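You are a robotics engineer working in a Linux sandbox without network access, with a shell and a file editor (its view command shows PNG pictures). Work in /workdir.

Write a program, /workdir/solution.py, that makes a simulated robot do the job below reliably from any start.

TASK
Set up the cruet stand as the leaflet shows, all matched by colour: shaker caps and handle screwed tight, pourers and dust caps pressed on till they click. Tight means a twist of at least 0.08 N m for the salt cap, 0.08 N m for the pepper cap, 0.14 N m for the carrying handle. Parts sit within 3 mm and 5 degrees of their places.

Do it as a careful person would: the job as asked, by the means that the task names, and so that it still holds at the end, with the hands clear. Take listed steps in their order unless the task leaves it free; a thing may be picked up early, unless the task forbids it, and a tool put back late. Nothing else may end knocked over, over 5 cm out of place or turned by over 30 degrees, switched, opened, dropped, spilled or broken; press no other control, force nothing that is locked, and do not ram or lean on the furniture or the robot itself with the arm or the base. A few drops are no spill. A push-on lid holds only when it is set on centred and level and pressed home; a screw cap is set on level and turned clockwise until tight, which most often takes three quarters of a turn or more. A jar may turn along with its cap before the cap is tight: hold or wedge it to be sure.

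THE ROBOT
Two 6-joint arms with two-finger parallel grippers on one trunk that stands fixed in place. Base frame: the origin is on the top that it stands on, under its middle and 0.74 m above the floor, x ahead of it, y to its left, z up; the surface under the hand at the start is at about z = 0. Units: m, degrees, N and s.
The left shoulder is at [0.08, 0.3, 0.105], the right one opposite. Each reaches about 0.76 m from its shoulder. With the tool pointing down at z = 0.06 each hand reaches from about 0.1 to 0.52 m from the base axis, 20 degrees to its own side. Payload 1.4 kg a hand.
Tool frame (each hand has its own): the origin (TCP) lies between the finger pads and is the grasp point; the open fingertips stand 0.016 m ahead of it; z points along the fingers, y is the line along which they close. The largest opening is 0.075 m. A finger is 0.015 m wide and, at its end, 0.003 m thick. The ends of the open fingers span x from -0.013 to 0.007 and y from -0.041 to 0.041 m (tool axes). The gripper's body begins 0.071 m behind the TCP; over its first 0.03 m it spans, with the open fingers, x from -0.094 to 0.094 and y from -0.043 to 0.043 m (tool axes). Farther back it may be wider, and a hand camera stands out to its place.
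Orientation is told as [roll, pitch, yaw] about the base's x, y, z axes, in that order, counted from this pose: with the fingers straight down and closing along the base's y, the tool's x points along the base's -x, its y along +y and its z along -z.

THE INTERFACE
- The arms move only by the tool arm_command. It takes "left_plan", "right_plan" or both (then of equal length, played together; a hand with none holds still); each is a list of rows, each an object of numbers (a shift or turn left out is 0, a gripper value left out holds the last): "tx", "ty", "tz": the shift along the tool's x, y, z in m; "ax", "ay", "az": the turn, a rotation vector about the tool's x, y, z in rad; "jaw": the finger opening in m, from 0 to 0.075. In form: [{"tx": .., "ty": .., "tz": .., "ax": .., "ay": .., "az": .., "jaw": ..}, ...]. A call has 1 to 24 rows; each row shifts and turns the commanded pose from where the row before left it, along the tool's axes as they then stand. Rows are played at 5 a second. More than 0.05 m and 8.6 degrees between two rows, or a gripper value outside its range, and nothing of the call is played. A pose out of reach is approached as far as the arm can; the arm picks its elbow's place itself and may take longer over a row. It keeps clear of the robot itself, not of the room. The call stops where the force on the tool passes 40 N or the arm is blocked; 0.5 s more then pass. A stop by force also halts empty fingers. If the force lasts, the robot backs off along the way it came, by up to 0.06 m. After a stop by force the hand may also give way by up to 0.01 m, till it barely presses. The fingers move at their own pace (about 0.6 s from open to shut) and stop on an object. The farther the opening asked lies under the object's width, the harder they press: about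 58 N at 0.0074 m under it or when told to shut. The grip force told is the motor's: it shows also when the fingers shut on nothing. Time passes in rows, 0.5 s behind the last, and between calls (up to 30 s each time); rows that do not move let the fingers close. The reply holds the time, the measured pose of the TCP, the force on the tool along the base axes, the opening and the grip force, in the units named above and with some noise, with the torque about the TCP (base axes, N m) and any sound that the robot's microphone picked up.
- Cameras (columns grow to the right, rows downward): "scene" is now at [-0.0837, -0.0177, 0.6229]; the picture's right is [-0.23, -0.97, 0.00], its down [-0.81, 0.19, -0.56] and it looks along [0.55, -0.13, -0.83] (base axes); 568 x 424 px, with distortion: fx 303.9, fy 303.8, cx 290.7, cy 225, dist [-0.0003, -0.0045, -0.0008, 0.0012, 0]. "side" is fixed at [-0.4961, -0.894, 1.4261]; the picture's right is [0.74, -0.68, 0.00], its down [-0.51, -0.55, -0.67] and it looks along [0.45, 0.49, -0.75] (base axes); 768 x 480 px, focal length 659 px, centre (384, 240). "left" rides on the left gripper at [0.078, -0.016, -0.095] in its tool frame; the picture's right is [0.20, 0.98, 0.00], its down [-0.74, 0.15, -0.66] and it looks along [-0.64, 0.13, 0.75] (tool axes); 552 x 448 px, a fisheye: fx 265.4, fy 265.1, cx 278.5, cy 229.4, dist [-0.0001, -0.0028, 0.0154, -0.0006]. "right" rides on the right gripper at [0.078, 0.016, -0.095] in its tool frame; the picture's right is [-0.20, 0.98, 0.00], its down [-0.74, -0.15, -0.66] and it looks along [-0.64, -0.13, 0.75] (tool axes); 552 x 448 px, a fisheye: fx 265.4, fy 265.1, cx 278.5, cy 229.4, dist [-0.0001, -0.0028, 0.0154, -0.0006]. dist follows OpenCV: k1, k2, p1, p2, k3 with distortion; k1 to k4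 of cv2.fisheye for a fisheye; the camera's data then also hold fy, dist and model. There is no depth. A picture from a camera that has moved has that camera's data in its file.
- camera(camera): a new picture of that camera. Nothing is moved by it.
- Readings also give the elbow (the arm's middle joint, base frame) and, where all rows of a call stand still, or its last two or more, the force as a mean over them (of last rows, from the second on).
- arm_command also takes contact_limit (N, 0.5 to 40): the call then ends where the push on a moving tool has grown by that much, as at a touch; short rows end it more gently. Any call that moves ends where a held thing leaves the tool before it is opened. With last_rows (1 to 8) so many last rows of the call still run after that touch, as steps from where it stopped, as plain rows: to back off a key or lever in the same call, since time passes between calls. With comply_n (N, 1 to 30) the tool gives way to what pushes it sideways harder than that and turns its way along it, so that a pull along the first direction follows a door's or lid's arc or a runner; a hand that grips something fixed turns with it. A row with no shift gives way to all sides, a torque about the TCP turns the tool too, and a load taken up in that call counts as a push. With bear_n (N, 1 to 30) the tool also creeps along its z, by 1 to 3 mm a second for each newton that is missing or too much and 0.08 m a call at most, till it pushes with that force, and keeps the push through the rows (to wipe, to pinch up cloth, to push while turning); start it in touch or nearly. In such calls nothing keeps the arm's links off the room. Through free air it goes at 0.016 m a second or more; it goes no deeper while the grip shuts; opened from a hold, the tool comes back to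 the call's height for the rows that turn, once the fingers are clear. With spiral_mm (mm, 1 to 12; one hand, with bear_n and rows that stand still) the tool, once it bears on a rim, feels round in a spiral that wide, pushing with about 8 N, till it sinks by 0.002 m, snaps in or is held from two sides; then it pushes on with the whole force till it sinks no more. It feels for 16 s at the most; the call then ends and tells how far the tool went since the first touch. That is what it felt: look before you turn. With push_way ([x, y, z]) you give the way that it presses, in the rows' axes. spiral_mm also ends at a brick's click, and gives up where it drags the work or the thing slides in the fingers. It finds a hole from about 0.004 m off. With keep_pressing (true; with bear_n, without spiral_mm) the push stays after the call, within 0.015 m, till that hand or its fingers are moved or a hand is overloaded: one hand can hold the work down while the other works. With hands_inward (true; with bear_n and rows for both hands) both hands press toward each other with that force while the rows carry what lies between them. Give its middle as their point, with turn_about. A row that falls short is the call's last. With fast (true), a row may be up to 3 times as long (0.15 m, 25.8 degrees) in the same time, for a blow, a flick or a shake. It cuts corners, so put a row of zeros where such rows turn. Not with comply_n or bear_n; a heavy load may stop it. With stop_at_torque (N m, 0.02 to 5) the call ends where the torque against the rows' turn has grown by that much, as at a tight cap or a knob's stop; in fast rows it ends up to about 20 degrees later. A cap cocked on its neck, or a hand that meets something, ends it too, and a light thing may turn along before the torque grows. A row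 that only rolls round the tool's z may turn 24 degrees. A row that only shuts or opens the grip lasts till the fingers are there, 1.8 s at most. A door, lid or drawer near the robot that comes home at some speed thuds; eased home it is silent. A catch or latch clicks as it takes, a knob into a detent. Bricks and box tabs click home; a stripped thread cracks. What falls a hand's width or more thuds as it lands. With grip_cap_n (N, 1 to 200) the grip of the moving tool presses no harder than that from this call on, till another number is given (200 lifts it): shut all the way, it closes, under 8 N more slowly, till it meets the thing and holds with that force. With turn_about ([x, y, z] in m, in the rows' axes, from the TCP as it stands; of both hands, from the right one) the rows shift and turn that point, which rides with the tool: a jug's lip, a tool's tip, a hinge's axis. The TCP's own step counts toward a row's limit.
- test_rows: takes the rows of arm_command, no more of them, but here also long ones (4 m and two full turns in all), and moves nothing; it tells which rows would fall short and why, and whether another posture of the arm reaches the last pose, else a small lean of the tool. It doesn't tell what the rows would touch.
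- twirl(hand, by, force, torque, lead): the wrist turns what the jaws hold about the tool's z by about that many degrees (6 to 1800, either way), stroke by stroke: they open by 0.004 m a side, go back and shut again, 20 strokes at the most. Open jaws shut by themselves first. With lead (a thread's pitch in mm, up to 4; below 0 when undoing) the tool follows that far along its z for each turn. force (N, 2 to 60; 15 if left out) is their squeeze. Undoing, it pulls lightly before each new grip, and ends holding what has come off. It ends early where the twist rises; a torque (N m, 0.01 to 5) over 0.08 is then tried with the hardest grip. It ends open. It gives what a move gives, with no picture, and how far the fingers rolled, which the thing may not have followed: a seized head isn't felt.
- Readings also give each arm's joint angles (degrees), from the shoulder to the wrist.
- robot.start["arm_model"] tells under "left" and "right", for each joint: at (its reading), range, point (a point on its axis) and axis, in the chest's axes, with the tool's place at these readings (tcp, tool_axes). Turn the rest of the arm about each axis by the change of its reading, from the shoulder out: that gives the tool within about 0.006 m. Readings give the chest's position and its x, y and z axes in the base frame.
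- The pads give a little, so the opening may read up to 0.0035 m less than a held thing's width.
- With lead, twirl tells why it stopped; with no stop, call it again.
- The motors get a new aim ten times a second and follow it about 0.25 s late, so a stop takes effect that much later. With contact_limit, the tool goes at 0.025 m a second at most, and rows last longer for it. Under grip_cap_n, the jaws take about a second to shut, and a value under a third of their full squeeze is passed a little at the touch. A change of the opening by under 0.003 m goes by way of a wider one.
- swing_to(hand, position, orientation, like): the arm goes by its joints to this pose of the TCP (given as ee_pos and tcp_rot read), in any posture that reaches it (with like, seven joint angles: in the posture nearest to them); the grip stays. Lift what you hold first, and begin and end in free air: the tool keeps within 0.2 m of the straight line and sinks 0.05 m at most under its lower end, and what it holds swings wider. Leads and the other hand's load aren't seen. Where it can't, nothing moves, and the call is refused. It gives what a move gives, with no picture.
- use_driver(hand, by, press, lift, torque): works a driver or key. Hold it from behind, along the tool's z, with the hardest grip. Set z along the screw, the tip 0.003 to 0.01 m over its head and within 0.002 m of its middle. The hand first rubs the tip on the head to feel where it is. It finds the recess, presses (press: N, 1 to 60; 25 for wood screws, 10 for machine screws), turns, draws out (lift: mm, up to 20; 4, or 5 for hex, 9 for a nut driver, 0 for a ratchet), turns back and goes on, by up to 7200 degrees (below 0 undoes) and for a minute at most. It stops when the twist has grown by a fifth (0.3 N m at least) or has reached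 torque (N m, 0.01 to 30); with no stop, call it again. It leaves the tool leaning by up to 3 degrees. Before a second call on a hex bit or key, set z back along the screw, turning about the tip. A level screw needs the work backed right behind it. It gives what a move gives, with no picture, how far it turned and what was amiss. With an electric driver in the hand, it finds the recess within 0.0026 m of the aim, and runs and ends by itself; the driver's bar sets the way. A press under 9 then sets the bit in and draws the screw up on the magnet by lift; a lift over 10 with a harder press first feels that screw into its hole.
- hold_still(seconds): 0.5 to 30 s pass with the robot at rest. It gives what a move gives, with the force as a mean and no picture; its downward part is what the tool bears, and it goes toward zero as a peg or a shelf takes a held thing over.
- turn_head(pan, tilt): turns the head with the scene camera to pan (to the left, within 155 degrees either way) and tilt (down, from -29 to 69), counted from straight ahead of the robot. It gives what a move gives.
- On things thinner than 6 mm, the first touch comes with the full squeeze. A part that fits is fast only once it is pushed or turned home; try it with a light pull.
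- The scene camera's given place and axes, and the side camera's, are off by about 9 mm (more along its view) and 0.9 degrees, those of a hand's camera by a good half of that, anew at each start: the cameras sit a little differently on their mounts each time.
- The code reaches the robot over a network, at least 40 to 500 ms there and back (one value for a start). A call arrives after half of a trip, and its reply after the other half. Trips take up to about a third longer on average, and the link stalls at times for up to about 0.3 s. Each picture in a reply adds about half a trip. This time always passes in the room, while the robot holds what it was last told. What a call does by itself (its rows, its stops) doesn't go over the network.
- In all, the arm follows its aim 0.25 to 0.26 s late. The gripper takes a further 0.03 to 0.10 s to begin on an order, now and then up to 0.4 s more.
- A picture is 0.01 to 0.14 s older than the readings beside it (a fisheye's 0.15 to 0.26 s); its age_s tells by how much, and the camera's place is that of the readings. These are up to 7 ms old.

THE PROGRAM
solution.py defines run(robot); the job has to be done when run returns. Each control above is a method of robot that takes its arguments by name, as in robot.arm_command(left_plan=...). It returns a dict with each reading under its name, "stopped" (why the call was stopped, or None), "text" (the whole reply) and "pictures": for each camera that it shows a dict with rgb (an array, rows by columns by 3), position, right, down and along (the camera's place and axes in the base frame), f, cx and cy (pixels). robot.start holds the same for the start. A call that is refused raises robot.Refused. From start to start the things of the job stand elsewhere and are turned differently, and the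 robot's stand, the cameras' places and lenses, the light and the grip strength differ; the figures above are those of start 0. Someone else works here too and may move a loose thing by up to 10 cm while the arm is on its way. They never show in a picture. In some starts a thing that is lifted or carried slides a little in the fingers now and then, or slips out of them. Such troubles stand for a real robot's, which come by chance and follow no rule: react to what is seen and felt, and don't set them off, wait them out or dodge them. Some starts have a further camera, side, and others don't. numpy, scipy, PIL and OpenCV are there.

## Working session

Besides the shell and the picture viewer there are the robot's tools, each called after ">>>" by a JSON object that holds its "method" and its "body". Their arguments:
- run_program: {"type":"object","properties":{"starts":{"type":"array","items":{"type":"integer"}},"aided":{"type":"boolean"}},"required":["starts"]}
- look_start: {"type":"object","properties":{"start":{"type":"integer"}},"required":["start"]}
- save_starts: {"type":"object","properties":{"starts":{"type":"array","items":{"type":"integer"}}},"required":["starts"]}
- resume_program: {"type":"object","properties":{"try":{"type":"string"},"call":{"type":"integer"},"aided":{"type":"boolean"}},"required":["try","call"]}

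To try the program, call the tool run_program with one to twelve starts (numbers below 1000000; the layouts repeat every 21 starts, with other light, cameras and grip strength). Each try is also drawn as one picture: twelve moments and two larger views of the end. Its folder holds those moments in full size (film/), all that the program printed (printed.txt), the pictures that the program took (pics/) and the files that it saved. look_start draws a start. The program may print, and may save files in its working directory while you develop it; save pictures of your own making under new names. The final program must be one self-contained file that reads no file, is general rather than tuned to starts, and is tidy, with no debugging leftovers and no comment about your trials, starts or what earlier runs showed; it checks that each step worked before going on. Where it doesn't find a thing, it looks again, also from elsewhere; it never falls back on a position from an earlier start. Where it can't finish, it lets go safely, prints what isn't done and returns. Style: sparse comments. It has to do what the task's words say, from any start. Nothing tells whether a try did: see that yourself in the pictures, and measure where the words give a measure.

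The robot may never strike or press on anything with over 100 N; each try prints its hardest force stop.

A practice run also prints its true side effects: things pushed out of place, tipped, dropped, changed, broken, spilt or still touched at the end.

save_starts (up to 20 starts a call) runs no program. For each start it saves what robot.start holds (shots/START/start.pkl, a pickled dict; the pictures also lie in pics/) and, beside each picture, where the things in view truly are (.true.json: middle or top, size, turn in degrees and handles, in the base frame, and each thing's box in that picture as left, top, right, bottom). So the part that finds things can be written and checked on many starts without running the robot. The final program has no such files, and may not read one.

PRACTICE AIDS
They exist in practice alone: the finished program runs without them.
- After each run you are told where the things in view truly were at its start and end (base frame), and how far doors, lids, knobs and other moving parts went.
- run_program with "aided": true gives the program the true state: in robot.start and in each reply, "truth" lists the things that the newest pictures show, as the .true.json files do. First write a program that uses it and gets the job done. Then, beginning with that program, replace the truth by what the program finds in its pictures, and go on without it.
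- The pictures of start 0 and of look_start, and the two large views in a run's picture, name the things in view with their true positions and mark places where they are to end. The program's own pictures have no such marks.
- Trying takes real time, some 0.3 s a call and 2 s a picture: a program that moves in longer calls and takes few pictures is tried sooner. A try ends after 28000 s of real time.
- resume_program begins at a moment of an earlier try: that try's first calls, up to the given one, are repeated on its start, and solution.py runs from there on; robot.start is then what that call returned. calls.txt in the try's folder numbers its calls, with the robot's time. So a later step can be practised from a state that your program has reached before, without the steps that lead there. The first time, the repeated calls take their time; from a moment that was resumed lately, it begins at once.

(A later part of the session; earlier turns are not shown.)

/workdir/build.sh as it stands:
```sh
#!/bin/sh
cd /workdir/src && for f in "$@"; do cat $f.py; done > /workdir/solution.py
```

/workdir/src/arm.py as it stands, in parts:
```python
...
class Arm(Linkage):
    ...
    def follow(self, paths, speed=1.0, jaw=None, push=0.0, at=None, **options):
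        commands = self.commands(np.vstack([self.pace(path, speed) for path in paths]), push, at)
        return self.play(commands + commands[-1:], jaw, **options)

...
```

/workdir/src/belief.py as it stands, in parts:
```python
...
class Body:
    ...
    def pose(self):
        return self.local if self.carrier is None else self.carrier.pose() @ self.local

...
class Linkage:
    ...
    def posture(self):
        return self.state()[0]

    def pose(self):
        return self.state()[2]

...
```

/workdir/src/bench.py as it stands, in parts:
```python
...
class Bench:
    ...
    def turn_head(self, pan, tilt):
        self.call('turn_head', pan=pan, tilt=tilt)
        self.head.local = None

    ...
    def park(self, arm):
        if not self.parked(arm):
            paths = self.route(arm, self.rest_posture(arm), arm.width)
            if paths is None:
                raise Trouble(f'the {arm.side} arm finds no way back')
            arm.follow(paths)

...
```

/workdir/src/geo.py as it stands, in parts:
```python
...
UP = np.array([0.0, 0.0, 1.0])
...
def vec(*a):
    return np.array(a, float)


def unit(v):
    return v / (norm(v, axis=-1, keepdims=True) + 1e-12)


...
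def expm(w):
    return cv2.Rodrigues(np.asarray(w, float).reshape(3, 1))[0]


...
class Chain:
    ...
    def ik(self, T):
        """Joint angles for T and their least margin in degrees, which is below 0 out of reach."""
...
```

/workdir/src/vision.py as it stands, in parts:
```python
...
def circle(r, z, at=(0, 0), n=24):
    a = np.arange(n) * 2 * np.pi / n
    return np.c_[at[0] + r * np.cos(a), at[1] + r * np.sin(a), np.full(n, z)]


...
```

```bash
cd /workdir; cat src/bench.py src/dev.py src/x3.py src/x2.py tools/fake.py tools/lib.py
```

```text
# ---- The robot at its table: looking, and finding free ways

class Bench:
    CEILING = 0.235

    def __init__(self, robot):
        self.robot, self.belief, self.arms = robot, Belief(), []
        self.arms = [Arm(self, side) for side in ('left', 'right')]
        self.head = Body(self.belief)
        self.board = Body(self.belief, board_shape(), 'board')
        self.things, self.views = [], []
        self.keep_high = True
        self.random = np.random.default_rng(0)

    def call(self, name, **arguments):
        reply = getattr(self.robot, name)(**arguments)
        for arm in self.arms:
            arm.take(reply)
        return reply

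    def other(self, arm):
        return self.arms[arm is self.arms[0]]

    def scene(self):
        return [body for body in [self.board] + self.things if body.local is not None]

    def turn_head(self, pan, tilt):
        self.call('turn_head', pan=pan, tilt=tilt)
        self.head.local = None

    def view(self, arm=None):
        """A new picture from a hand's camera or, without an arm, from the head's."""
        name = arm.side if arm else 'scene'
        picture = Picture(self.robot.camera(camera=name)['pictures'][name])
        if not arm and self.head.local is None:
            self.head.put(picture.given, spread(7, 8, 0.7, 0.7))
        shapes = [(PALM, a.pose()) for a in self.arms] + [(f.shape, f.pose()) for a in self.arms for f in a.fingers]
        balls = []
        for a in self.arms:
            rest = a.balls()[2 * len(FINGER_BALLS) + len(PALM_BALLS):]
            balls += [rest[6:] if a is arm else rest + (0, 0, 0, 0.002), [(*(a.chain.foot - (0, 0, z)), 0.058) for z in (0, 0.06)]]
        return View(picture, arm.camera if arm else self.head, shapes, np.vstack(balls))

    def look(self, *cameras):
        """Take pictures, correct the estimate by them and keep them for searches."""
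        views = [self.view(arm) for arm in cameras]
        sightings = self.belief.align(views, self.scene(), self.scene())
        self.keep(views)
        return sightings

    def keep(self, views):
        for view in views:
            view.freeze(self.board)
        self.views = (self.views + views)[-8:]

    def clearance(self, arm, q, jaw, moved=(), spare=(), others=True, load=True):
        """Least distance of the arm at each posture from everything, and the same with some grace for what may be near."""
        hand, (links, link_radii), T = arm.hand_balls(jaw), arm.link_balls(q), arm.chain.fk(q)
        if arm.load and load:
            hand = np.vstack([np.c_[apply(arm.load.local, arm.load.skin), np.zeros(len(arm.load.skin))], hand])
        P = np.concatenate([apply(T, hand[:, :3]), links], 1)
        radii = np.r_[hand[:, 3], link_radii]
        hard = P[..., 2] - radii - (self.CEILING if self.keep_high else 0)
        soft = hard + 0.012
        poses = dict(moved)
        obstacles = [(b.shape, poses.get(b, b.pose()), b in spare or b is self.board) for b in self.scene() if b in poses or not b.rides_on(arm)]
        obstacles += [(MAST, np.eye(4), False)] + [(PEDESTAL, pose(a.chain.foot), False) for a in self.arms]
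        for shape, M, near in obstacles:
            L = (P - M[:3, 3]) @ M[:3, :3]
            close = np.all((L > shape.low - 0.03 - radii[:, None]) & (L < shape.high + 0.03 + radii[:, None]), -1)
            if shape is PEDESTAL and np.allclose(M[:3, 3], arm.chain.foot):
                close[:, len(hand):] = False
            d = shape.distance(L[close]) - np.broadcast_to(radii, close.shape)[close]
            hard[close], soft[close] = np.minimum(hard[close], d), np.minimum(soft[close], d + 0.008 * near)
        rest = [(P[:, :len(hand):3], radii[:len(hand):3], links[:, :8], link_radii[:8]),
                (P[:, len(hand) - 1:len(hand)], radii[len(hand) - 1:len(hand)], links[:, :9], link_radii[:9])]
        if others:
            balls = self.other(arm).balls()
            big = radii > 0.0065
            balls = np.vstack([balls[:2 * len(FINGER_BALLS):5], balls[2 * len(FINGER_BALLS):]])
            some = big | (np.arange(len(radii)) % 4 == 0)
            rest.append((P[:, some], radii[some] + 0.012, balls[None, :, :3], balls[:, 3]))
        apart = np.min([ball_gap(*pair) for pair in rest], 0)
        return np.minimum(hard.min(1), apart).clip(max=0.03), np.minimum(soft.min(1), apart).clip(max=0.03)

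    def exits(self, arm, q):
        """Postures above and behind q, by which a way may leave it or reach it."""
        T = arm.chain.fk(q)
        back = unit((arm.chain.foot - T[:3, 3]) * (1, 1, 0))
        found = [q]
        for rise in (0.03, 0.06, 0.1, 0.15, 0.2):
            for retreat in (0, 0.06, 0.12):
                turns = np.array([expm(np.cross(UP, back) * np.radians(a)) for a in (0, 8, 16, 25, 40)])
                options, margins = arm.chain.ik(pose(T[:3, 3] + rise * UP + retreat * back, turns @ T[:3, :3]))
                found += list(options[margins > 2][:1])
        return found

    def route(self, arm, goal, jaw):
        """The shortest of a set of ways to the goal posture that keeps clear of everything."""
        start = arm.posture()
        ends = np.array([start, goal])
        tips, room = arm.chain.fk(ends)[:, :3, 3], self.clearance(arm, ends, jaw)[0]
        most_tilt = 180 if not arm.load else tilt_of(arm.chain.fk(ends) @ arm.load.local).max() + 27
        known = {}

        def leg(a, b):
            key = a.tobytes(), b.tobytes()
            if key not in known:
                path = np.linspace(a, b, 3 + int(np.abs(b - a) @ vec(0.5, 0.5, 0.5, 0.3, 0.2, 0.12) / 0.012))
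                T = arm.chain.fk(path)
                away = norm(T[:, None, :3, 3] - tips, axis=2) + 0.1 * np.abs(path[:, None] - ends).max(2)
                need = np.minimum((np.minimum(room, 0.012) - 0.002 + 0.2 * away).min(1), 0.02)
                lack = (need - self.clearance(arm, path, jaw)[0]).max()
                known[key] = path, lack + (bool(arm.load) and tilt_of(T @ arm.load.local).max() > most_tilt)
            return known[key]

        def length(stops):
            T = arm.chain.fk(np.array(stops))
            return norm(np.diff(T[:, :3, 3], axis=0), axis=1).sum() + 0.05 * np.abs(np.diff(stops, axis=0)).sum() + 0.03 * len(stops)

        outs = [a for a in self.exits(arm, start) if a is start or leg(start, a)[1] <= 0]
        ins = [b for b in self.exits(arm, goal) if b is goal or leg(b, goal)[1] <= 0]
        highs = [np.r_[pan, np.radians([-25, 85, 75]), (start[4:] + goal[4:]) * share] for pan in (start[0], goal[0], (start[0] + goal[0]) / 2) for share in (0, 0.5)]
        for middles in ([[]], [[h] for h in highs] + [[highs[0], highs[2]]]):
            ways = [[start] + [a] * (a is not start) + middle + [b] * (b is not goal) + [goal] for a in outs for b in ins for middle in middles]
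            for stops in sorted(ways, key=length):
                if all(leg(a, b)[1] <= 0 for a, b in zip(stops, stops[1:])):
                    return [leg(a, b)[0] for a, b in zip(stops, stops[1:])]
        return None

    def travel(self, arm, goal, jaw=None):
        width = arm.width if jaw is None else max(jaw, arm.width)
        paths = self.route(arm, goal, width)
        if paths is None and not self.parked(self.other(arm)):
            self.park(self.other(arm))
            paths = self.route(arm, goal, width)
        if paths is None:
            raise Trouble(f'the {arm.side} arm finds no free way')
        if arm.follow(paths, 0.7 if arm.load else 1.0, jaw)['stopped'] and not arm.load:
            raise Trouble(f'the {arm.side} arm was stopped on its way')

    def rest_posture(self, arm):
        return np.radians([20 * arm.outward, -32, 78, 92, 0, 0])

    def parked(self, arm):
        return np.degrees(np.abs(arm.posture() - self.rest_posture(arm)).max()) < 8

    def park(self, arm):
        if not self.parked(arm):
            paths = self.route(arm, self.rest_posture(arm), arm.width)
            if paths is None:
                raise Trouble(f'the {arm.side} arm finds no way back')
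            arm.follow(paths)

    def viewpoint(self, arm, points, distance, elevation, across=None, unlike=()):
        """A posture from which the hand's camera sees the points, about that far and that steeply."""
        n, target, random = 6000, points.mean(0), self.random
        far = distance * random.uniform(0.85, 1.7, n)
        steep, around = np.clip(elevation + random.normal(0, 15, n), 8, 88), random.uniform(0, 360, n)
        pixel = random.uniform((-30, -16), (30, 30), (n, 2))
        R = rotz(around) @ roty(90 + steep) @ rotz(random.uniform(0, 360, n))
        T = pose(target - R[..., 2] * far[:, None], R @ roty(-pixel[:, 0]) @ rotx(-pixel[:, 1])) @ inv(arm.camera.local)
        q, margins = arm.chain.ik(T)
        cost = 2.5 * np.log(far / distance) + np.abs(steep - elevation) / 35 + norm(pixel, axis=1) / 80 + 0.15 * np.abs(q - arm.posture()).sum(1)
        if across is not None:
            cost += 2.5 * (unit(R[:, :2, 2]) @ unit(across[:2])) ** 2
        for eye in unlike:
            cost += 2 * ramp(R[..., 2] @ unit(target - eye), 0.75, 1)
        order = np.flatnonzero(margins > 5)
        order = order[np.argsort(cost[order])][:300]
        order = order[self.clearance(arm, q[order], arm.OPEN)[0] > 0.015]
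        other = self.other(arm)
        shapes = [(b.shape, b.pose()) for b in self.scene() + other.fingers] + [(PALM, other.pose())]
        best, least = None, np.inf
        for i in order[:60]:
            if cost[i] >= least:
                break
            eye = (T[i] @ arm.camera.local)[:3, 3]
            rest = other.balls()[2 * len(FINGER_BALLS) + len(PALM_BALLS):]
            hidden = passes(eye, points, rest[:, :3], rest[:, 3])
            own = [(f.shape, T[i] @ pose((0, sign * arm.OPEN / 2, 0)), 0.004) for f, sign in zip(arm.fingers, (1, -1))] + [(PALM, T[i], 0.003)]
            for shape, M, grow in own + [(s, M, 0) for s, M in shapes if norm(apply(M, s.middle) - target) > 0.03 + s.radius * 0.5 or s is PALM]:
                hidden |= shape.hides(apply(inv(M), eye), apply(inv(M), points), grow)
            if cost[i] + 5 * hidden.mean() < least:
                best, least = q[i], cost[i] + 5 * hidden.mean()
        return best

    def peer(self, arm, points, distance, elevation, **wishes):
        q = self.viewpoint(arm, points, distance, elevation, **wishes)
        if q is not None:
            self.travel(arm, q, arm.OPEN)
        return q is not None


def ball_gap(A, a, B, b):
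    square = np.sum(A * A, -1)[:, :, None] + np.sum(B * B, -1)[:, None] - 2 * A @ np.swapaxes(B, 1, 2)
    return (np.sqrt(np.maximum(square, 0)) - a[:, None] - b).min((1, 2))


def around(point, radius, height=0.0):
    return point + np.vstack([circle(radius, z, n=6) for z in (-height, height)] + [np.zeros(3)])


# ---- development only
import pickle, time, traceback


class Logged:
    def __init__(s, robot):
        s.r = robot; s.start = robot.start; s.Refused = robot.Refused; s.log = [('start', {}, robot.start)]; s.truth = {}; s.note(robot.start); s.t = 0

    def note(s, r):
        for t in r.get('truth', []): s.truth[t['name']] = t
        s.t = r.get('time_s', getattr(s, 't', 0)); s.last = r if 'time_s' in r else s.last

    def __getattr__(s, name):
        def f(**k):
            try:
                r = getattr(s.r, name)(**k)
            except s.Refused as e:
                s.log.append((name, k, {'refused': str(e)})); print('REFUSED', name, e); raise
            s.log.append((name, k, r)); s.note(r)
            return r
        return f

    def save(s):
        out = []
        for n, k, r in s.log:
            r = dict(r)
            if 'pictures' in r: r['pictures'] = {c: dict(p, rgb=cv2.imencode('.png', p['rgb'])[1]) for c, p in r['pictures'].items()}
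            out.append((n, k, r))
        pickle.dump(out, open('log.pkl', 'wb'))


np.set_printoptions(suppress=True, precision=2, linewidth=220)


def run(robot):
    robot = Logged(robot)
    try:
        b = Bench(robot)
        for arm in b.arms:
            view = b.view(arm); view.shapes = []
            b.belief.align([view], arm.fingers, [])
        for arm in b.arms:
            b.park(arm)
        b.turn_head(0, 60); b.view()
        for arm in b.arms:
            o = arm.outward
            for p, d, e in (((.38, .12 * o, .03), .36, 55), ((.3, .4 * o, .03), .36, 60), ((.15, .42 * o, .03), .36, 70)):
                if o > 0 and p[0] < .2: continue
                t = time.time(); ok = b.peer(arm, around(vec(*p), .06), d, e); b.view(arm)
                print(arm.side, ok, np.degrees(arm.q).round(), 'cpu+wait %.1f' % (time.time() - t), robot.t)
            b.park(arm)
        b.turn_head(-35, 66); b.view()
    except Exception:
        traceback.print_exc()
    robot.save()
import pickle
LOG=[]
def read_pose(r,h):
    a=r[h+'_tcp_rot']; return pose(r[h+'_ee_pos'],rotz(a[2])@roty(a[1])@rotx(a[0])@DOWN)
def torpy(T):
    R=T[:3,:3]@DOWN
    return [float(np.degrees(a)) for a in (np.arctan2(R[2,1],R[2,2]),-np.arcsin(R[2,0]),np.arctan2(R[1,0],R[0,0]))]
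class A:
    def __init__(s,robot,h):
        s.robot=robot;s.h=h;st=robot.start
        s.ch=Chain(st['arm_model'][h],pose(np.round(st['chest position'],3),np.array(st['chest axes']).T)); s.tag=''
    def took(s,r):
        s.r=r; s.T=read_pose(r,s.h); s.q=s.ch.ik(s.T)[0]; s.qc=s.ch.ik(s.cmd)[0]
        LOG.append(dict(tag=s.tag,h=s.h,q=s.q,qc=s.qc,F=r.get(s.h+'_mean force',r[s.h+'_wrist_force']),M=r[s.h+'_torque'],stop=r['stopped'],t=r['time_s'],goal=getattr(s,'goal',None)))
    def swing(s,T):
        s.cmd=T; s.took(s.robot.swing_to(hand=s.h,position=[float(v) for v in T[:3,3]],orientation=torpy(T)))
    def play(s,Ts,jaw=None,**k):
        rows=[]
        full=[];c=s.cmd
        for T in Ts:
            d,a=gap(c,T); n=int(max(d/.049,a/8.5))+1; full+=[between(c,T,(i+1)/n) for i in range(n)]; c=T
        for T in full:
            E=inv(s.cmd)@T; rows.append(dict(zip(('tx','ty','tz','ax','ay','az'),map(float,np.r_[E[:3,3],logm(E[:3,:3])])))); s.cmd=T
            if jaw is not None: rows[-1]['jaw']=jaw
        s.took(s.robot.arm_command(**{s.h+'_plan':rows},**k))
    def playq(s,qs,**k): s.play([s.ch.fk(q) for q in qs],**k)
"""kinematic stand-in for the robot: checks that planning code runs"""
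import sys,pickle
exec(open('/workdir/solution.py').read())
class Fake:
    class Refused(Exception): pass
    def __init__(s,n):
        s.start=pickle.load(open(f'/workdir/shots/{n}/start.pkl','rb')); s.r=dict(s.start,stopped=None); s.T={h:read_pose(s.r,h) for h in('left','right')}
    def out(s):
        for h,T in s.T.items():
            R=T[:3,:3]@DOWN; s.r[h+'_ee_pos']=T[:3,3]; s.r[h+'_tcp_rot']=np.degrees([np.arctan2(R[2,1],R[2,2]),-np.arcsin(R[2,0]),np.arctan2(R[1,0],R[0,0])])
        return dict(s.r)
    def camera(s,camera): return {'pictures':{camera:s.start['pictures'][camera]}}
    def turn_head(s,**k): return s.out()
    def swing_to(s,hand,position,orientation): s.T[hand]=read_pose({'_ee_pos':position,'_tcp_rot':orientation},''); return s.out()
    def arm_command(s,**k):
        for h in s.T:
            for r in k.get(h+'_plan',[]):
                s.T[h]=s.T[h]@twist(vec(*[r.get(a,0) for a in('tx','ty','tz','ax','ay','az')])); s.r['time_s']+=.2; s.r[h+'_width']=r.get('jaw',s.r[h+'_width'])
        return s.out()
import os; os.chdir('/tmp')
for n in sys.argv[1:]: run(Fake(n))
import sys,pickle,json
for f in('geo','vision'): exec(open(f'/workdir/old/{f}_v1.py').read())
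from scipy.optimize import least_squares
np.set_printoptions(suppress=True,linewidth=200,precision=3)
def read_pose(r,h):
    a=r[h+'_tcp_rot']
    return pose(r[h+'_ee_pos'],rotz(a[2])@roty(a[1])@rotx(a[0])@DOWN)
def twist(x): return pose(x[:3],expm(x[3:6]))
def load(run): return pickle.load(open(f'/workdir/runs/{run}/log.pkl','rb'))
def draw(pic,sets,scale=3,box=None,flip=None):
    im=pic.rgb[:,:,::-1]; im=(255*(im/255)**0.75).astype(np.uint8)
    im=cv2.resize(im,None,fx=scale,fy=scale,interpolation=cv2.INTER_CUBIC)
    for uv,col in sets:
        for p in uv:
            if np.all(np.abs(p)<5000): cv2.circle(im,(int((p[0]+.5)*scale*16-8),int((p[1]+.5)*scale*16-8)),14,col,-1,cv2.LINE_AA,4)
    if box is not None:
        b=[int(max(0,v*scale)) for v in box]; im=im[b[1]:b[3],b[0]:b[2]]
    return im[::-1,::-1].copy() if (pic.fisheye if flip is None else flip) else im
def tile(ims,cols,size=None,name='out/m.png'):
    if size: ims=[cv2.resize(i,size,interpolation=cv2.INTER_AREA) for i in ims]
    ims=list(ims)
    while len(ims)%cols: ims.append(ims[0]*0)
    cv2.imwrite('/workdir/'+name,np.vstack([np.hstack(ims[i:i+cols]) for i in range(0,len(ims),cols)]))
```

View /workdir/start0/pics/000_scene.png

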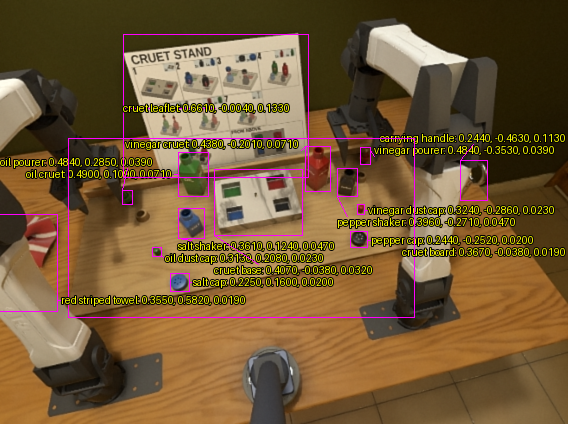

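View /workdir/start0/pics/000_side.png

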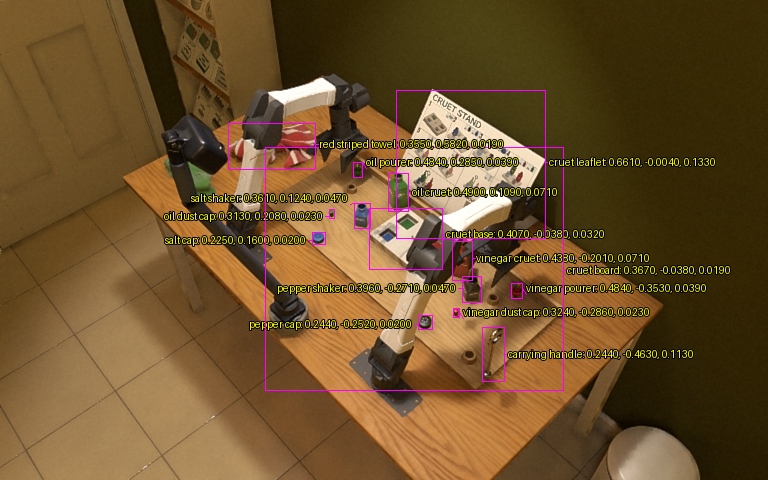

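```bash
cd /workdir; python - <<'E'
import re
s=open('src/bench.py').read()
s=s.replace("""        hard = P[..., 2] - radii - (self.CEILING if self.keep_high else 0)
""","""        hard = P[..., 2] - radii
        hard[:, :len(hand)] -= self.CEILING * self.keep_high
""")
s=s.replace("""    def rest_posture(self, arm):""","""    def rise(self, arm):
        \"\"\"Straight up until the fingers are above everything that may stand on the table.\"\"\"
        T = arm.pose()
        ahead = unit((T[:3, 3] - arm.chain.foot) * (1, 1, 0))
        turns = np.array([expm(np.cross(ahead, UP) * np.radians(a)) for a in range(0, 70, 2)])
        path = [arm.posture()]
        for z in np.arange(T[2, 3] + 0.02, self.CEILING + 0.06, 0.02):
            options, margins = arm.chain.ik(pose(vec(*T[:2, 3], z), turns @ T[:3, :3]))
            path += list(options[margins > 3][:1])
        if len(path) > 1:
            arm.follow([np.array(path)])

    def rest_posture(self, arm):""")
open('src/bench.py','w').write(s)
s=open('src/x3.py').read()
s=s.replace("            b.park(arm)\n        b.turn_head(0, 60)","            b.rise(arm); b.park(arm)\n        b.turn_head(0, 60)")
open('src/x3.py','w').write(s)
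E
./build.sh geo vision parts belief arm bench dev x3; time python tools/fake.py 0 6 17
```

```text
left True [-17. -42.  93.  77.  12. 103.] cpu+wait 0.1 11.199999999999992
left True [  9. -49.  98.  83. -17.  88.] cpu+wait 0.1 13.599999999999984
right True [ 24.   2.  56.  92.   8. -68.] cpu+wait 0.1 21.399999999999956
right True [  25.  -49.   99.   88.   19. -110.] cpu+wait 0.1 23.19999999999995
right True [   4.  -40.  100.   96.   44. -102.] cpu+wait 0.1 25.79999999999994
left True [-16. -41.  92.  78.  13. 103.] cpu+wait 0.1 10.999999999999993
left True [  9. -49.  98.  84. -17.  88.] cpu+wait 0.1 13.399999999999984
right True [  6. -19.  72.  97. -30.  37.] cpu+wait 0.1 19.599999999999962
right True [-13. -29.  74.  91.  12.  80.] cpu+wait 0.1 22.59999999999995
right False [-13. -29.  74.  91.  12.  80.] cpu+wait 0.0 22.59999999999995
left True [-17.  -1.  61.  94.  21. -57.] cpu+wait 0.1 8.8
left True [ 38. -34.  85.  91.   6. -94.] cpu+wait 0.1 12.199999999999989
right True [  6. -19.  73.  97. -31.  36.] cpu+wait 0.1 18.199999999999967
right True [-13. -29.  75.  91.  12.  79.] cpu+wait 0.1 21.199999999999957
right False [-13. -29.  75.  91.  12.  79.] cpu+wait 0.0 21.199999999999957
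real	0m4.650s
user	0m4.528s
sys	0m0.212s
```

>>> {"method": "run_program", "body": {"starts": [6,13], "aided": true}}

```text
start 6: the program ran to its end; ended at 38 s after 23 calls; force stops 0; side effects: none; picture: runs/009_start6/film.png
truly, at the start (base frame, m): oil cruet middle [0.482, 0.129, 0.071], turned 162.0 degrees; vinegar cruet middle [0.415, -0.247, 0.071], turned 26.0 degrees; salt shaker middle [0.328, 0.081, 0.047], turned 139.0 degrees; pepper shaker middle [0.347, -0.278, 0.047], turned -90.0 degrees; oil pourer middle [0.447, 0.266, 0.039], turned -22.0 degrees; oil dust cap middle [0.279, 0.187, 0.023], turned 8.0 degrees; vinegar pourer middle [0.477, -0.317, 0.039], turned 10.0 degrees; vinegar dust cap middle [0.308, -0.324, 0.023], turned -96.0 degrees; salt cap middle [0.218, 0.126, 0.02], turned 58.0 degrees; pepper cap middle [0.222, -0.213, 0.02], turned -60.0 degrees; carrying handle middle [0.077, -0.432, 0.007], turned 94.0 degrees; cruet board middle [0.367, -0.088, 0.019], turned -90.0 degrees; cruet base middle [0.407, -0.088, 0.032], turned -90.0 degrees; red striped towel middle [0.355, 0.532, 0.019], its own corners [[0.329, 0.619, 0.013], [0.264, 0.499, 0.001], [0.342, 0.423, 0.002], [0.528, 0.572, 0.002]], 31% lying open; cruet leaflet middle [0.66, -0.103, 0.133], turned -91.0 degrees; green napkin middle [0.099, 0.583, 0.02], its own corners [[0.121, 0.568, 0.001], [0.083, 0.463, 0.001], [0.146, 0.543, 0.011], [0.082, 0.727, 0.001]], 18% lying open
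truly, at the end (base frame, m): oil cruet middle [0.482, 0.129, 0.071], turned 162.0 degrees; vinegar cruet middle [0.415, -0.247, 0.071], turned 26.0 degrees; salt shaker middle [0.328, 0.081, 0.047], turned 139.0 degrees; pepper shaker middle [0.347, -0.278, 0.047], turned -90.0 degrees; oil pourer middle [0.447, 0.266, 0.039], turned -22.0 degrees; oil dust cap middle [0.279, 0.187, 0.023], turned 8.0 degrees; vinegar pourer middle [0.477, -0.317, 0.039], turned 10.0 degrees; vinegar dust cap middle [0.308, -0.324, 0.023], turned -96.0 degrees; salt cap middle [0.218, 0.126, 0.02], turned 58.0 degrees; pepper cap middle [0.222, -0.213, 0.02], turned -60.0 degrees; carrying handle middle [0.077, -0.432, 0.007], turned 94.0 degrees; red striped towel middle [0.355, 0.532, 0.019], its own corners [[0.329, 0.619, 0.013], [0.264, 0.499, 0.001], [0.342, 0.423, 0.002], [0.528, 0.572, 0.002]], 31% lying open; green napkin middle [0.099, 0.583, 0.02], its own corners [[0.121, 0.568, 0.001], [0.083, 0.463, 0.001], [0.146, 0.543, 0.011], [0.082, 0.727, 0.001]], 18% lying open; cruet base middle [0.407, -0.088, 0.032], turned -90.0 degrees; cruet board middle [0.367, -0.088, 0.019], turned -90.0 degrees
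left True [-16. -41.  92.  79.  12. 102.] cpu+wait 6.9 18.3
left True [  8. -49.  97.  83. -16.  89.] cpu+wait 3.0 21.4
right True [  6. -19.  74.  96. -29.  36.] cpu+wait 3.2 28.7
right True [-12. -28.  74.  92.  11.  78.] cpu+wait 4.2 32.4
right False [-12. -28.  74.  92.  11.  78.] cpu+wait 1.1 32.4

start 13: the program ran to its end; ended at 53 s after 27 calls; force stops 0; side effects: none; picture: runs/009_start13/film.png
truly, at the start (base frame, m): oil cruet middle [0.447, 0.202, 0.071], turned -90.0 degrees; vinegar cruet middle [0.406, -0.159, 0.071], turned -14.0 degrees; salt shaker middle [0.361, 0.152, 0.047], turned 109.0 degrees; pepper shaker middle [0.347, -0.178, 0.047], turned -90.0 degrees; oil pourer middle [0.478, 0.288, 0.039], turned -134.0 degrees; oil dust cap middle [0.273, 0.226, 0.023], turned 105.0 degrees; vinegar pourer middle [0.464, -0.238, 0.039], turned -49.0 degrees; vinegar dust cap middle [0.307, -0.258, 0.023], turned -90.0 degrees; salt cap middle [0.146, 0.145, 0.008], turned -156.0 degrees; pepper cap middle [0.189, -0.124, 0.015], turned -133.0 degrees; carrying handle middle [0.291, -0.393, 0.113], turned 109.0 degrees; cruet base middle [0.407, 0.012, 0.032], turned -90.0 degrees; cruet board middle [0.367, 0.012, 0.019], turned -90.0 degrees; red striped towel middle [0.355, 0.632, 0.019], its own corners [[0.329, 0.719, 0.013], [0.264, 0.599, 0.001], [0.342, 0.523, 0.002], [0.528, 0.672, 0.002]], 31% lying open; cruet leaflet middle [0.653, 0.005, 0.133], turned -92.0 degrees
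truly, at the end (base frame, m): oil cruet middle [0.447, 0.202, 0.071], turned -90.0 degrees; vinegar cruet middle [0.406, -0.159, 0.071], turned -14.0 degrees; salt shaker middle [0.361, 0.152, 0.047], turned 109.0 degrees; pepper shaker middle [0.347, -0.178, 0.047], turned -90.0 degrees; oil pourer middle [0.478, 0.288, 0.039], turned -134.0 degrees; oil dust cap middle [0.273, 0.226, 0.023], turned 105.0 degrees; vinegar pourer middle [0.464, -0.238, 0.039], turned -49.0 degrees; vinegar dust cap middle [0.307, -0.258, 0.023], turned -90.0 degrees; salt cap middle [0.146, 0.145, 0.008], turned -156.0 degrees; pepper cap middle [0.189, -0.124, 0.015], turned -133.0 degrees; carrying handle middle [0.291, -0.393, 0.113], turned 109.0 degrees; red striped towel middle [0.355, 0.632, 0.019], its own corners [[0.329, 0.719, 0.013], [0.264, 0.599, 0.001], [0.342, 0.523, 0.002], [0.528, 0.672, 0.002]], 31% lying open; green napkin middle [0.099, 0.683, 0.02], its own corners [[0.121, 0.668, 0.001], [0.083, 0.563, 0.001], [0.146, 0.643, 0.011], [0.082, 0.827, 0.001]], 18% lying open
left True [-37. -28.  78.  97. -15.  16.] cpu+wait 3.5 16.2
left True [  7. -49.  98.  82. -17.  88.] cpu+wait 3.9 19.9
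right True [  17.  -25.   84.   96.   24. -110.] cpu+wait 6.3 31.9
right True [ -4. -29.  73.  95.  16.  85.] cpu+wait 8.7 41.1
right True [-65. -26.  89.  78. -20. 106.] cpu+wait 4.3 44.6
```

```bash
cd /workdir; cat > tools/u.py <<'E'
"""offline helpers on the current sources"""
import sys,pickle,glob,time,os
def use(*names):
    src=''.join(open(f'/workdir/src/{n}.py').read() for n in names)
    open('/tmp/cur.py','w').write(src); exec(compile(src,'/tmp/cur.py','exec'),sys._getframe(1).f_globals)
import numpy as np,cv2
np.set_printoptions(suppress=True,linewidth=220,precision=2)
def load(run):
    L=pickle.load(open(glob.glob(f'/workdir/runs/{run}*/log.pkl')[0] if not os.path.exists(f'/workdir/runs/{run}/log.pkl') else f'/workdir/runs/{run}/log.pkl','rb'))
    for n,k,r in L:
        for p in r.get('pictures',{}).values(): p['rgb']=cv2.imdecode(p['rgb'],-1)
    return L
def bright(rgb,g=.7): return (255*(np.asarray(rgb)[:,:,2::-1]/255.)**g).astype(np.uint8)
def tile(ims,cols,size=None,name='out/m.png'):
    if size: ims=[cv2.resize(i,size,interpolation=cv2.INTER_AREA) for i in ims]
    ims=list(ims)
    while len(ims)%cols: ims.append(ims[0]*0)
    cv2.imwrite('/workdir/'+name,np.vstack([np.hstack(ims[i:i+cols]) for i in range(0,len(ims),cols)]))
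def dots(im,uv,col,scale,r=.9):
    for p in uv:
        if np.all(np.abs(p)<5000): cv2.circle(im,(int((p[0]+.5)*scale*16-8),int((p[1]+.5)*scale*16-8)),int(r*16),col,-1,cv2.LINE_AA,4)
E
cat > tools/sheet.py <<'E'
from u import *
L=load(sys.argv[1]); a,b,cols,w=map(int,sys.argv[2:6]); ims=[]
for i,(n,k,r) in enumerate(L):
    if n=='camera' and a<=i<=b:
        p=r['pictures'][k['camera']]; im=cv2.resize(bright(p['rgb']),(w,w*448//552),interpolation=cv2.INTER_AREA)
        cv2.putText(im,f"{i} {k['camera']}",(3,14),0,.5,(0,255,255),1); ims.append(im)
tile(ims,cols); print(len(ims))
E
python tools/sheet.py 009_start13 0 100 3 552; python - <<'E'
import sys; sys.path.insert(0,'/workdir/tools')
from u import *
L=load('009_start13')
for n,k,r in L: print(n,r.get('time_s'),len(k.get('left_plan',k.get('right_plan',[]))),r.get('stopped'),end=' | ')
E
```

```text
9
start 0.0 0 None | camera None 0 None | camera None 0 None | swing_to 1.4 0 None | arm_command 3.8 9 None | arm_command 6.1 8 None | swing_to 6.9 0 None | arm_command 9.2 8 None | arm_command 11.5 8 None | turn_head 12.7 0 None | camera None 0 None | arm_command 16.2 13 None | camera None 0 None | arm_command 19.9 14 None | camera None 0 None | arm_command 24.9 20 None | arm_command 30.4 24 None | arm_command 31.9 4 None | camera None 0 None | arm_command 37.6 24 None | arm_command 41.1 14 None | camera None 0 None | arm_command 44.6 13 None | camera None 0 None | arm_command 50.3 24 None | arm_command 51.6 3 None | turn_head 53.1 0 None | camera None 0 None | 
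```

View /workdir/out/m.png

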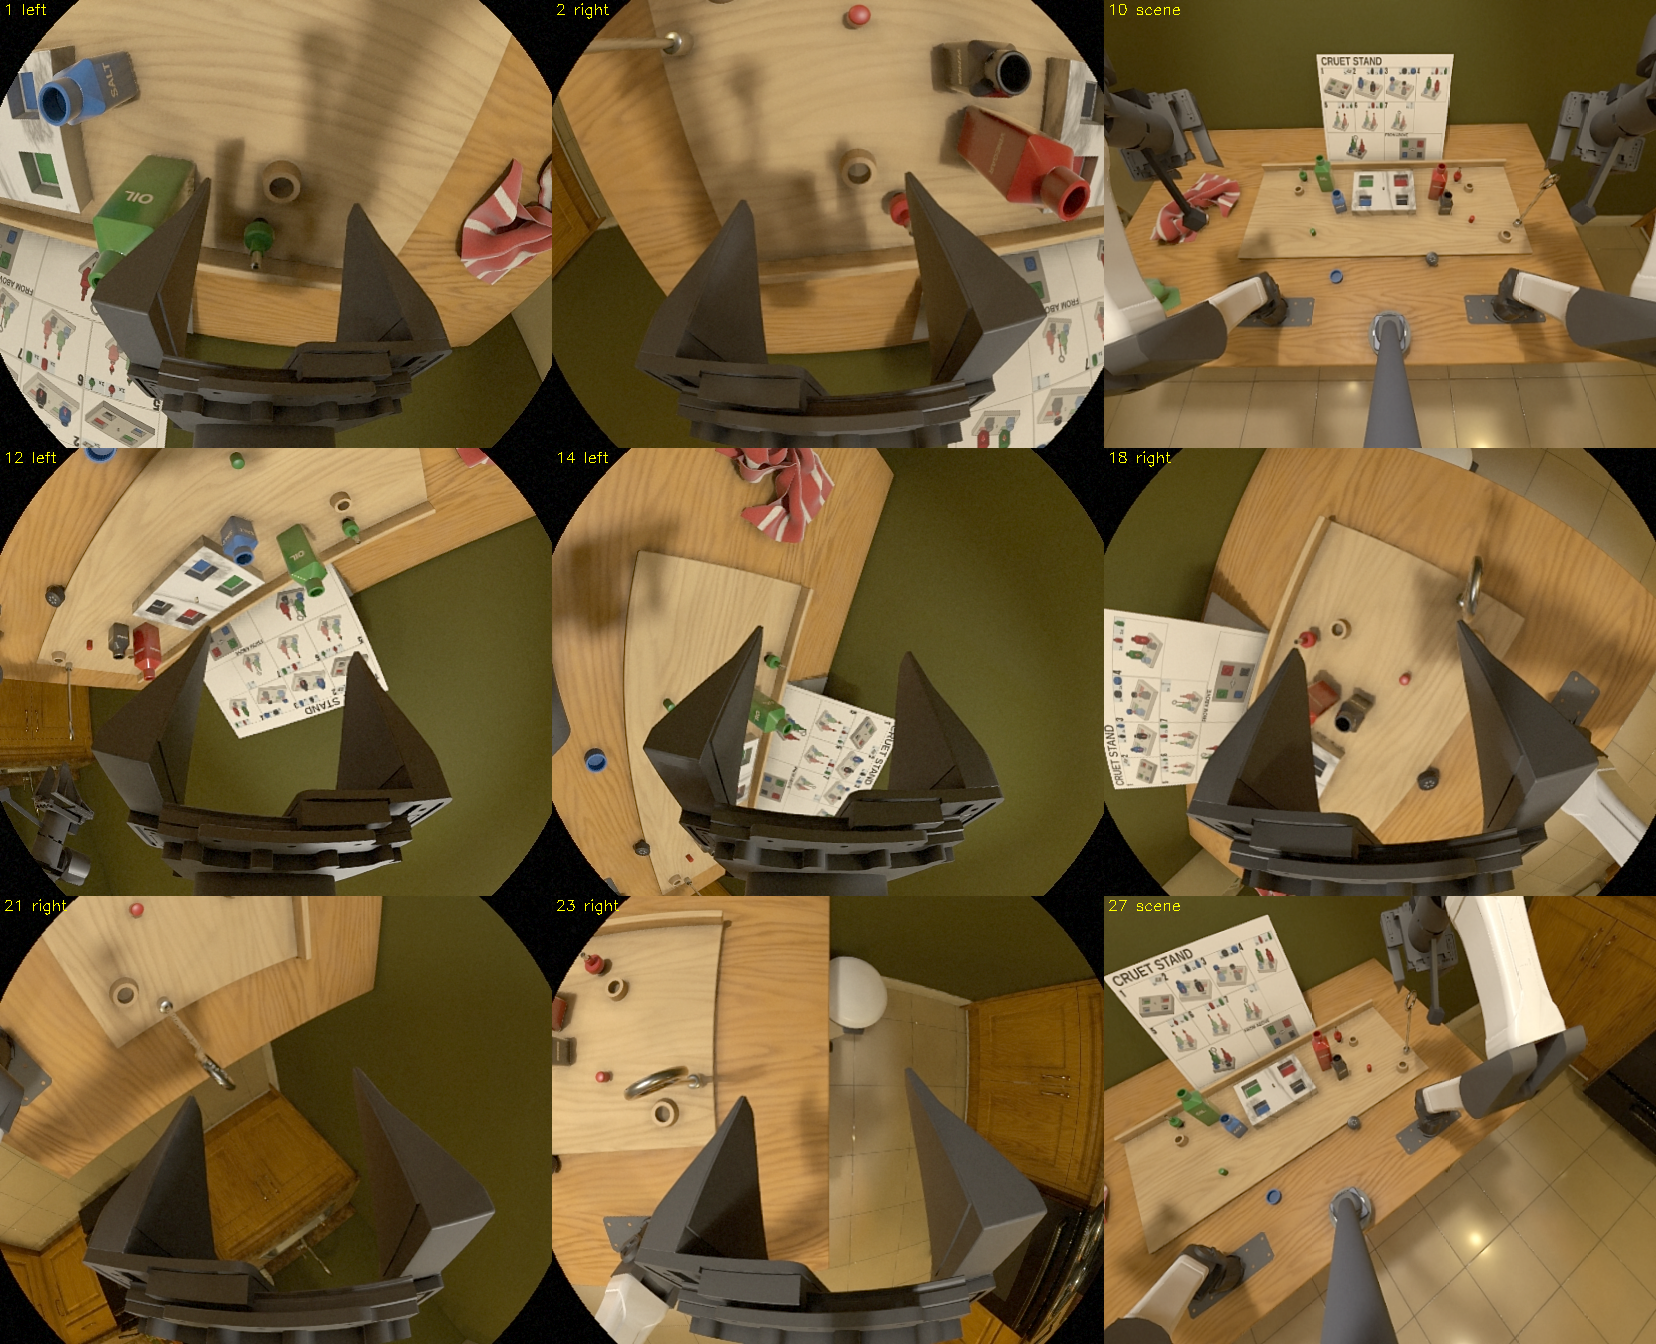

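```bash
cd /workdir
python - <<'E'
import sys,json; sys.path.insert(0,'/workdir/tools')
from u import *
use('geo','vision','parts','belief','arm','bench')
t=json.load(open('/workdir/shots/0/pics/'+[f for f in os.listdir('/workdir/shots/0/pics') if 'side' in f and 'true' in f][0]))
print([x for x in (t if isinstance(t,list) else t['things']) if 'handle' in x['name'] or 'salt' in x['name']])
class R: pass
for n in range(21):
    T={}
    for m in (n,n+21):
      for f in glob.glob(f'/workdir/shots/{m}/pics/*.true.json'):
        j=json.load(open(f))
        for x in (j if isinstance(j,list) else j['things']): T.setdefault(x['name'],x)
    print(n,{k:v for k,v in T.get('carrying handle',{}).items() if k not in('name','box','size')})
E
```

```text
[{'name': 'salt shaker', 'centre': [0.361, 0.124, 0.047], 'size': [0.038, 0.038, 0.07], 'yaw': -57.0, 'tilt': 0, 'foot_top_z': [0.012, 0.082], 'box': [354, 203, 370, 228]}, {'name': 'salt cap', 'centre': [0.225, 0.16, 0.02], 'size': [0.035, 0.035, 0.016], 'yaw': -128.0, 'tilt': 0, 'foot_top_z': [0.012, 0.028], 'box': [312, 232, 325, 244]}, {'name': 'carrying handle', 'centre': [0.244, -0.463, 0.113], 'size': [0.052, 0.02, 0.202], 'yaw': -2.0, 'tilt': 0, 'foot_top_z': [0.012, 0.214], 'box': [482, 327, 504, 381]}]
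0 {'centre': [0.244, -0.463, 0.113], 'yaw': -2.0, 'tilt': 0, 'foot_top_z': [0.012, 0.214]}
1 {'centre': [0.25, -0.378, 0.113], 'yaw': -55.0, 'tilt': 0, 'foot_top_z': [0.012, 0.214]}
2 {'centre': [0.183, -0.59, 0.006], 'yaw': -180.0, 'tilt': 93, 'foot_top_z': [-0.015, 0.027]}
3 {'centre': [0.205, -0.44, 0.113], 'yaw': -153.0, 'tilt': 0, 'foot_top_z': [0.012, 0.214]}
4 {'centre': [0.239, -0.485, 0.101], 'yaw': -162.0, 'tilt': 0, 'foot_top_z': [0.0, 0.202]}
5 {'centre': [0.156, -0.421, 0.101], 'yaw': -130.0, 'tilt': 0, 'foot_top_z': [0.0, 0.202]}
6 {'centre': [0.077, -0.432, 0.007], 'yaw': 94.0, 'tilt': 92, 'foot_top_z': [-0.006, 0.021]}
7 {'centre': [0.231, -0.378, 0.113], 'yaw': -31.0, 'tilt': 0, 'foot_top_z': [0.012, 0.214]}
8 {'centre': [0.196, -0.476, 0.101], 'yaw': 108.0, 'tilt': 0, 'foot_top_z': [0.0, 0.202]}
9 {'centre': [0.245, -0.402, 0.113], 'yaw': 13.0, 'tilt': 0, 'foot_top_z': [0.012, 0.214]}
10 {'centre': [0.244, -0.377, 0.113], 'yaw': 44.0, 'tilt': 0, 'foot_top_z': [0.012, 0.214]}
11 {'centre': [0.097, -0.443, 0.007], 'yaw': -85.0, 'tilt': 92, 'foot_top_z': [-0.006, 0.021]}
12 {'centre': [0.231, -0.388, 0.113], 'yaw': 175.0, 'tilt': 0, 'foot_top_z': [0.012, 0.214]}
13 {'centre': [0.291, -0.393, 0.113], 'yaw': 109.0, 'tilt': 0, 'foot_top_z': [0.012, 0.214]}
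14 {'centre': [0.192, -0.348, 0.101], 'yaw': 47.0, 'tilt': 0, 'foot_top_z': [0.0, 0.202]}
15 {'centre': [0.22, -0.515, 0.113], 'yaw': -129.0, 'tilt': 0, 'foot_top_z': [0.012, 0.214]}
16 {'centre': [0.213, -0.353, 0.113], 'yaw': 153.0, 'tilt': 0, 'foot_top_z': [0.012, 0.214]}
17 {'centre': [0.162, -0.211, 0.101], 'yaw': 174.0, 'tilt': 0, 'foot_top_z': [0.0, 0.202]}
18 {'centre': [0.285, -0.379, 0.113], 'yaw': 172.0, 'tilt': 0, 'foot_top_z': [0.012, 0.214]}
19 {'centre': [0.207, -0.352, 0.113], 'yaw': -1.0, 'tilt': 0, 'foot_top_z': [0.012, 0.214]}
20 {'centre': [0.22, -0.4, 0.113], 'yaw': -47.0, 'tilt': 0, 'foot_top_z': [0.012, 0.214]}
```

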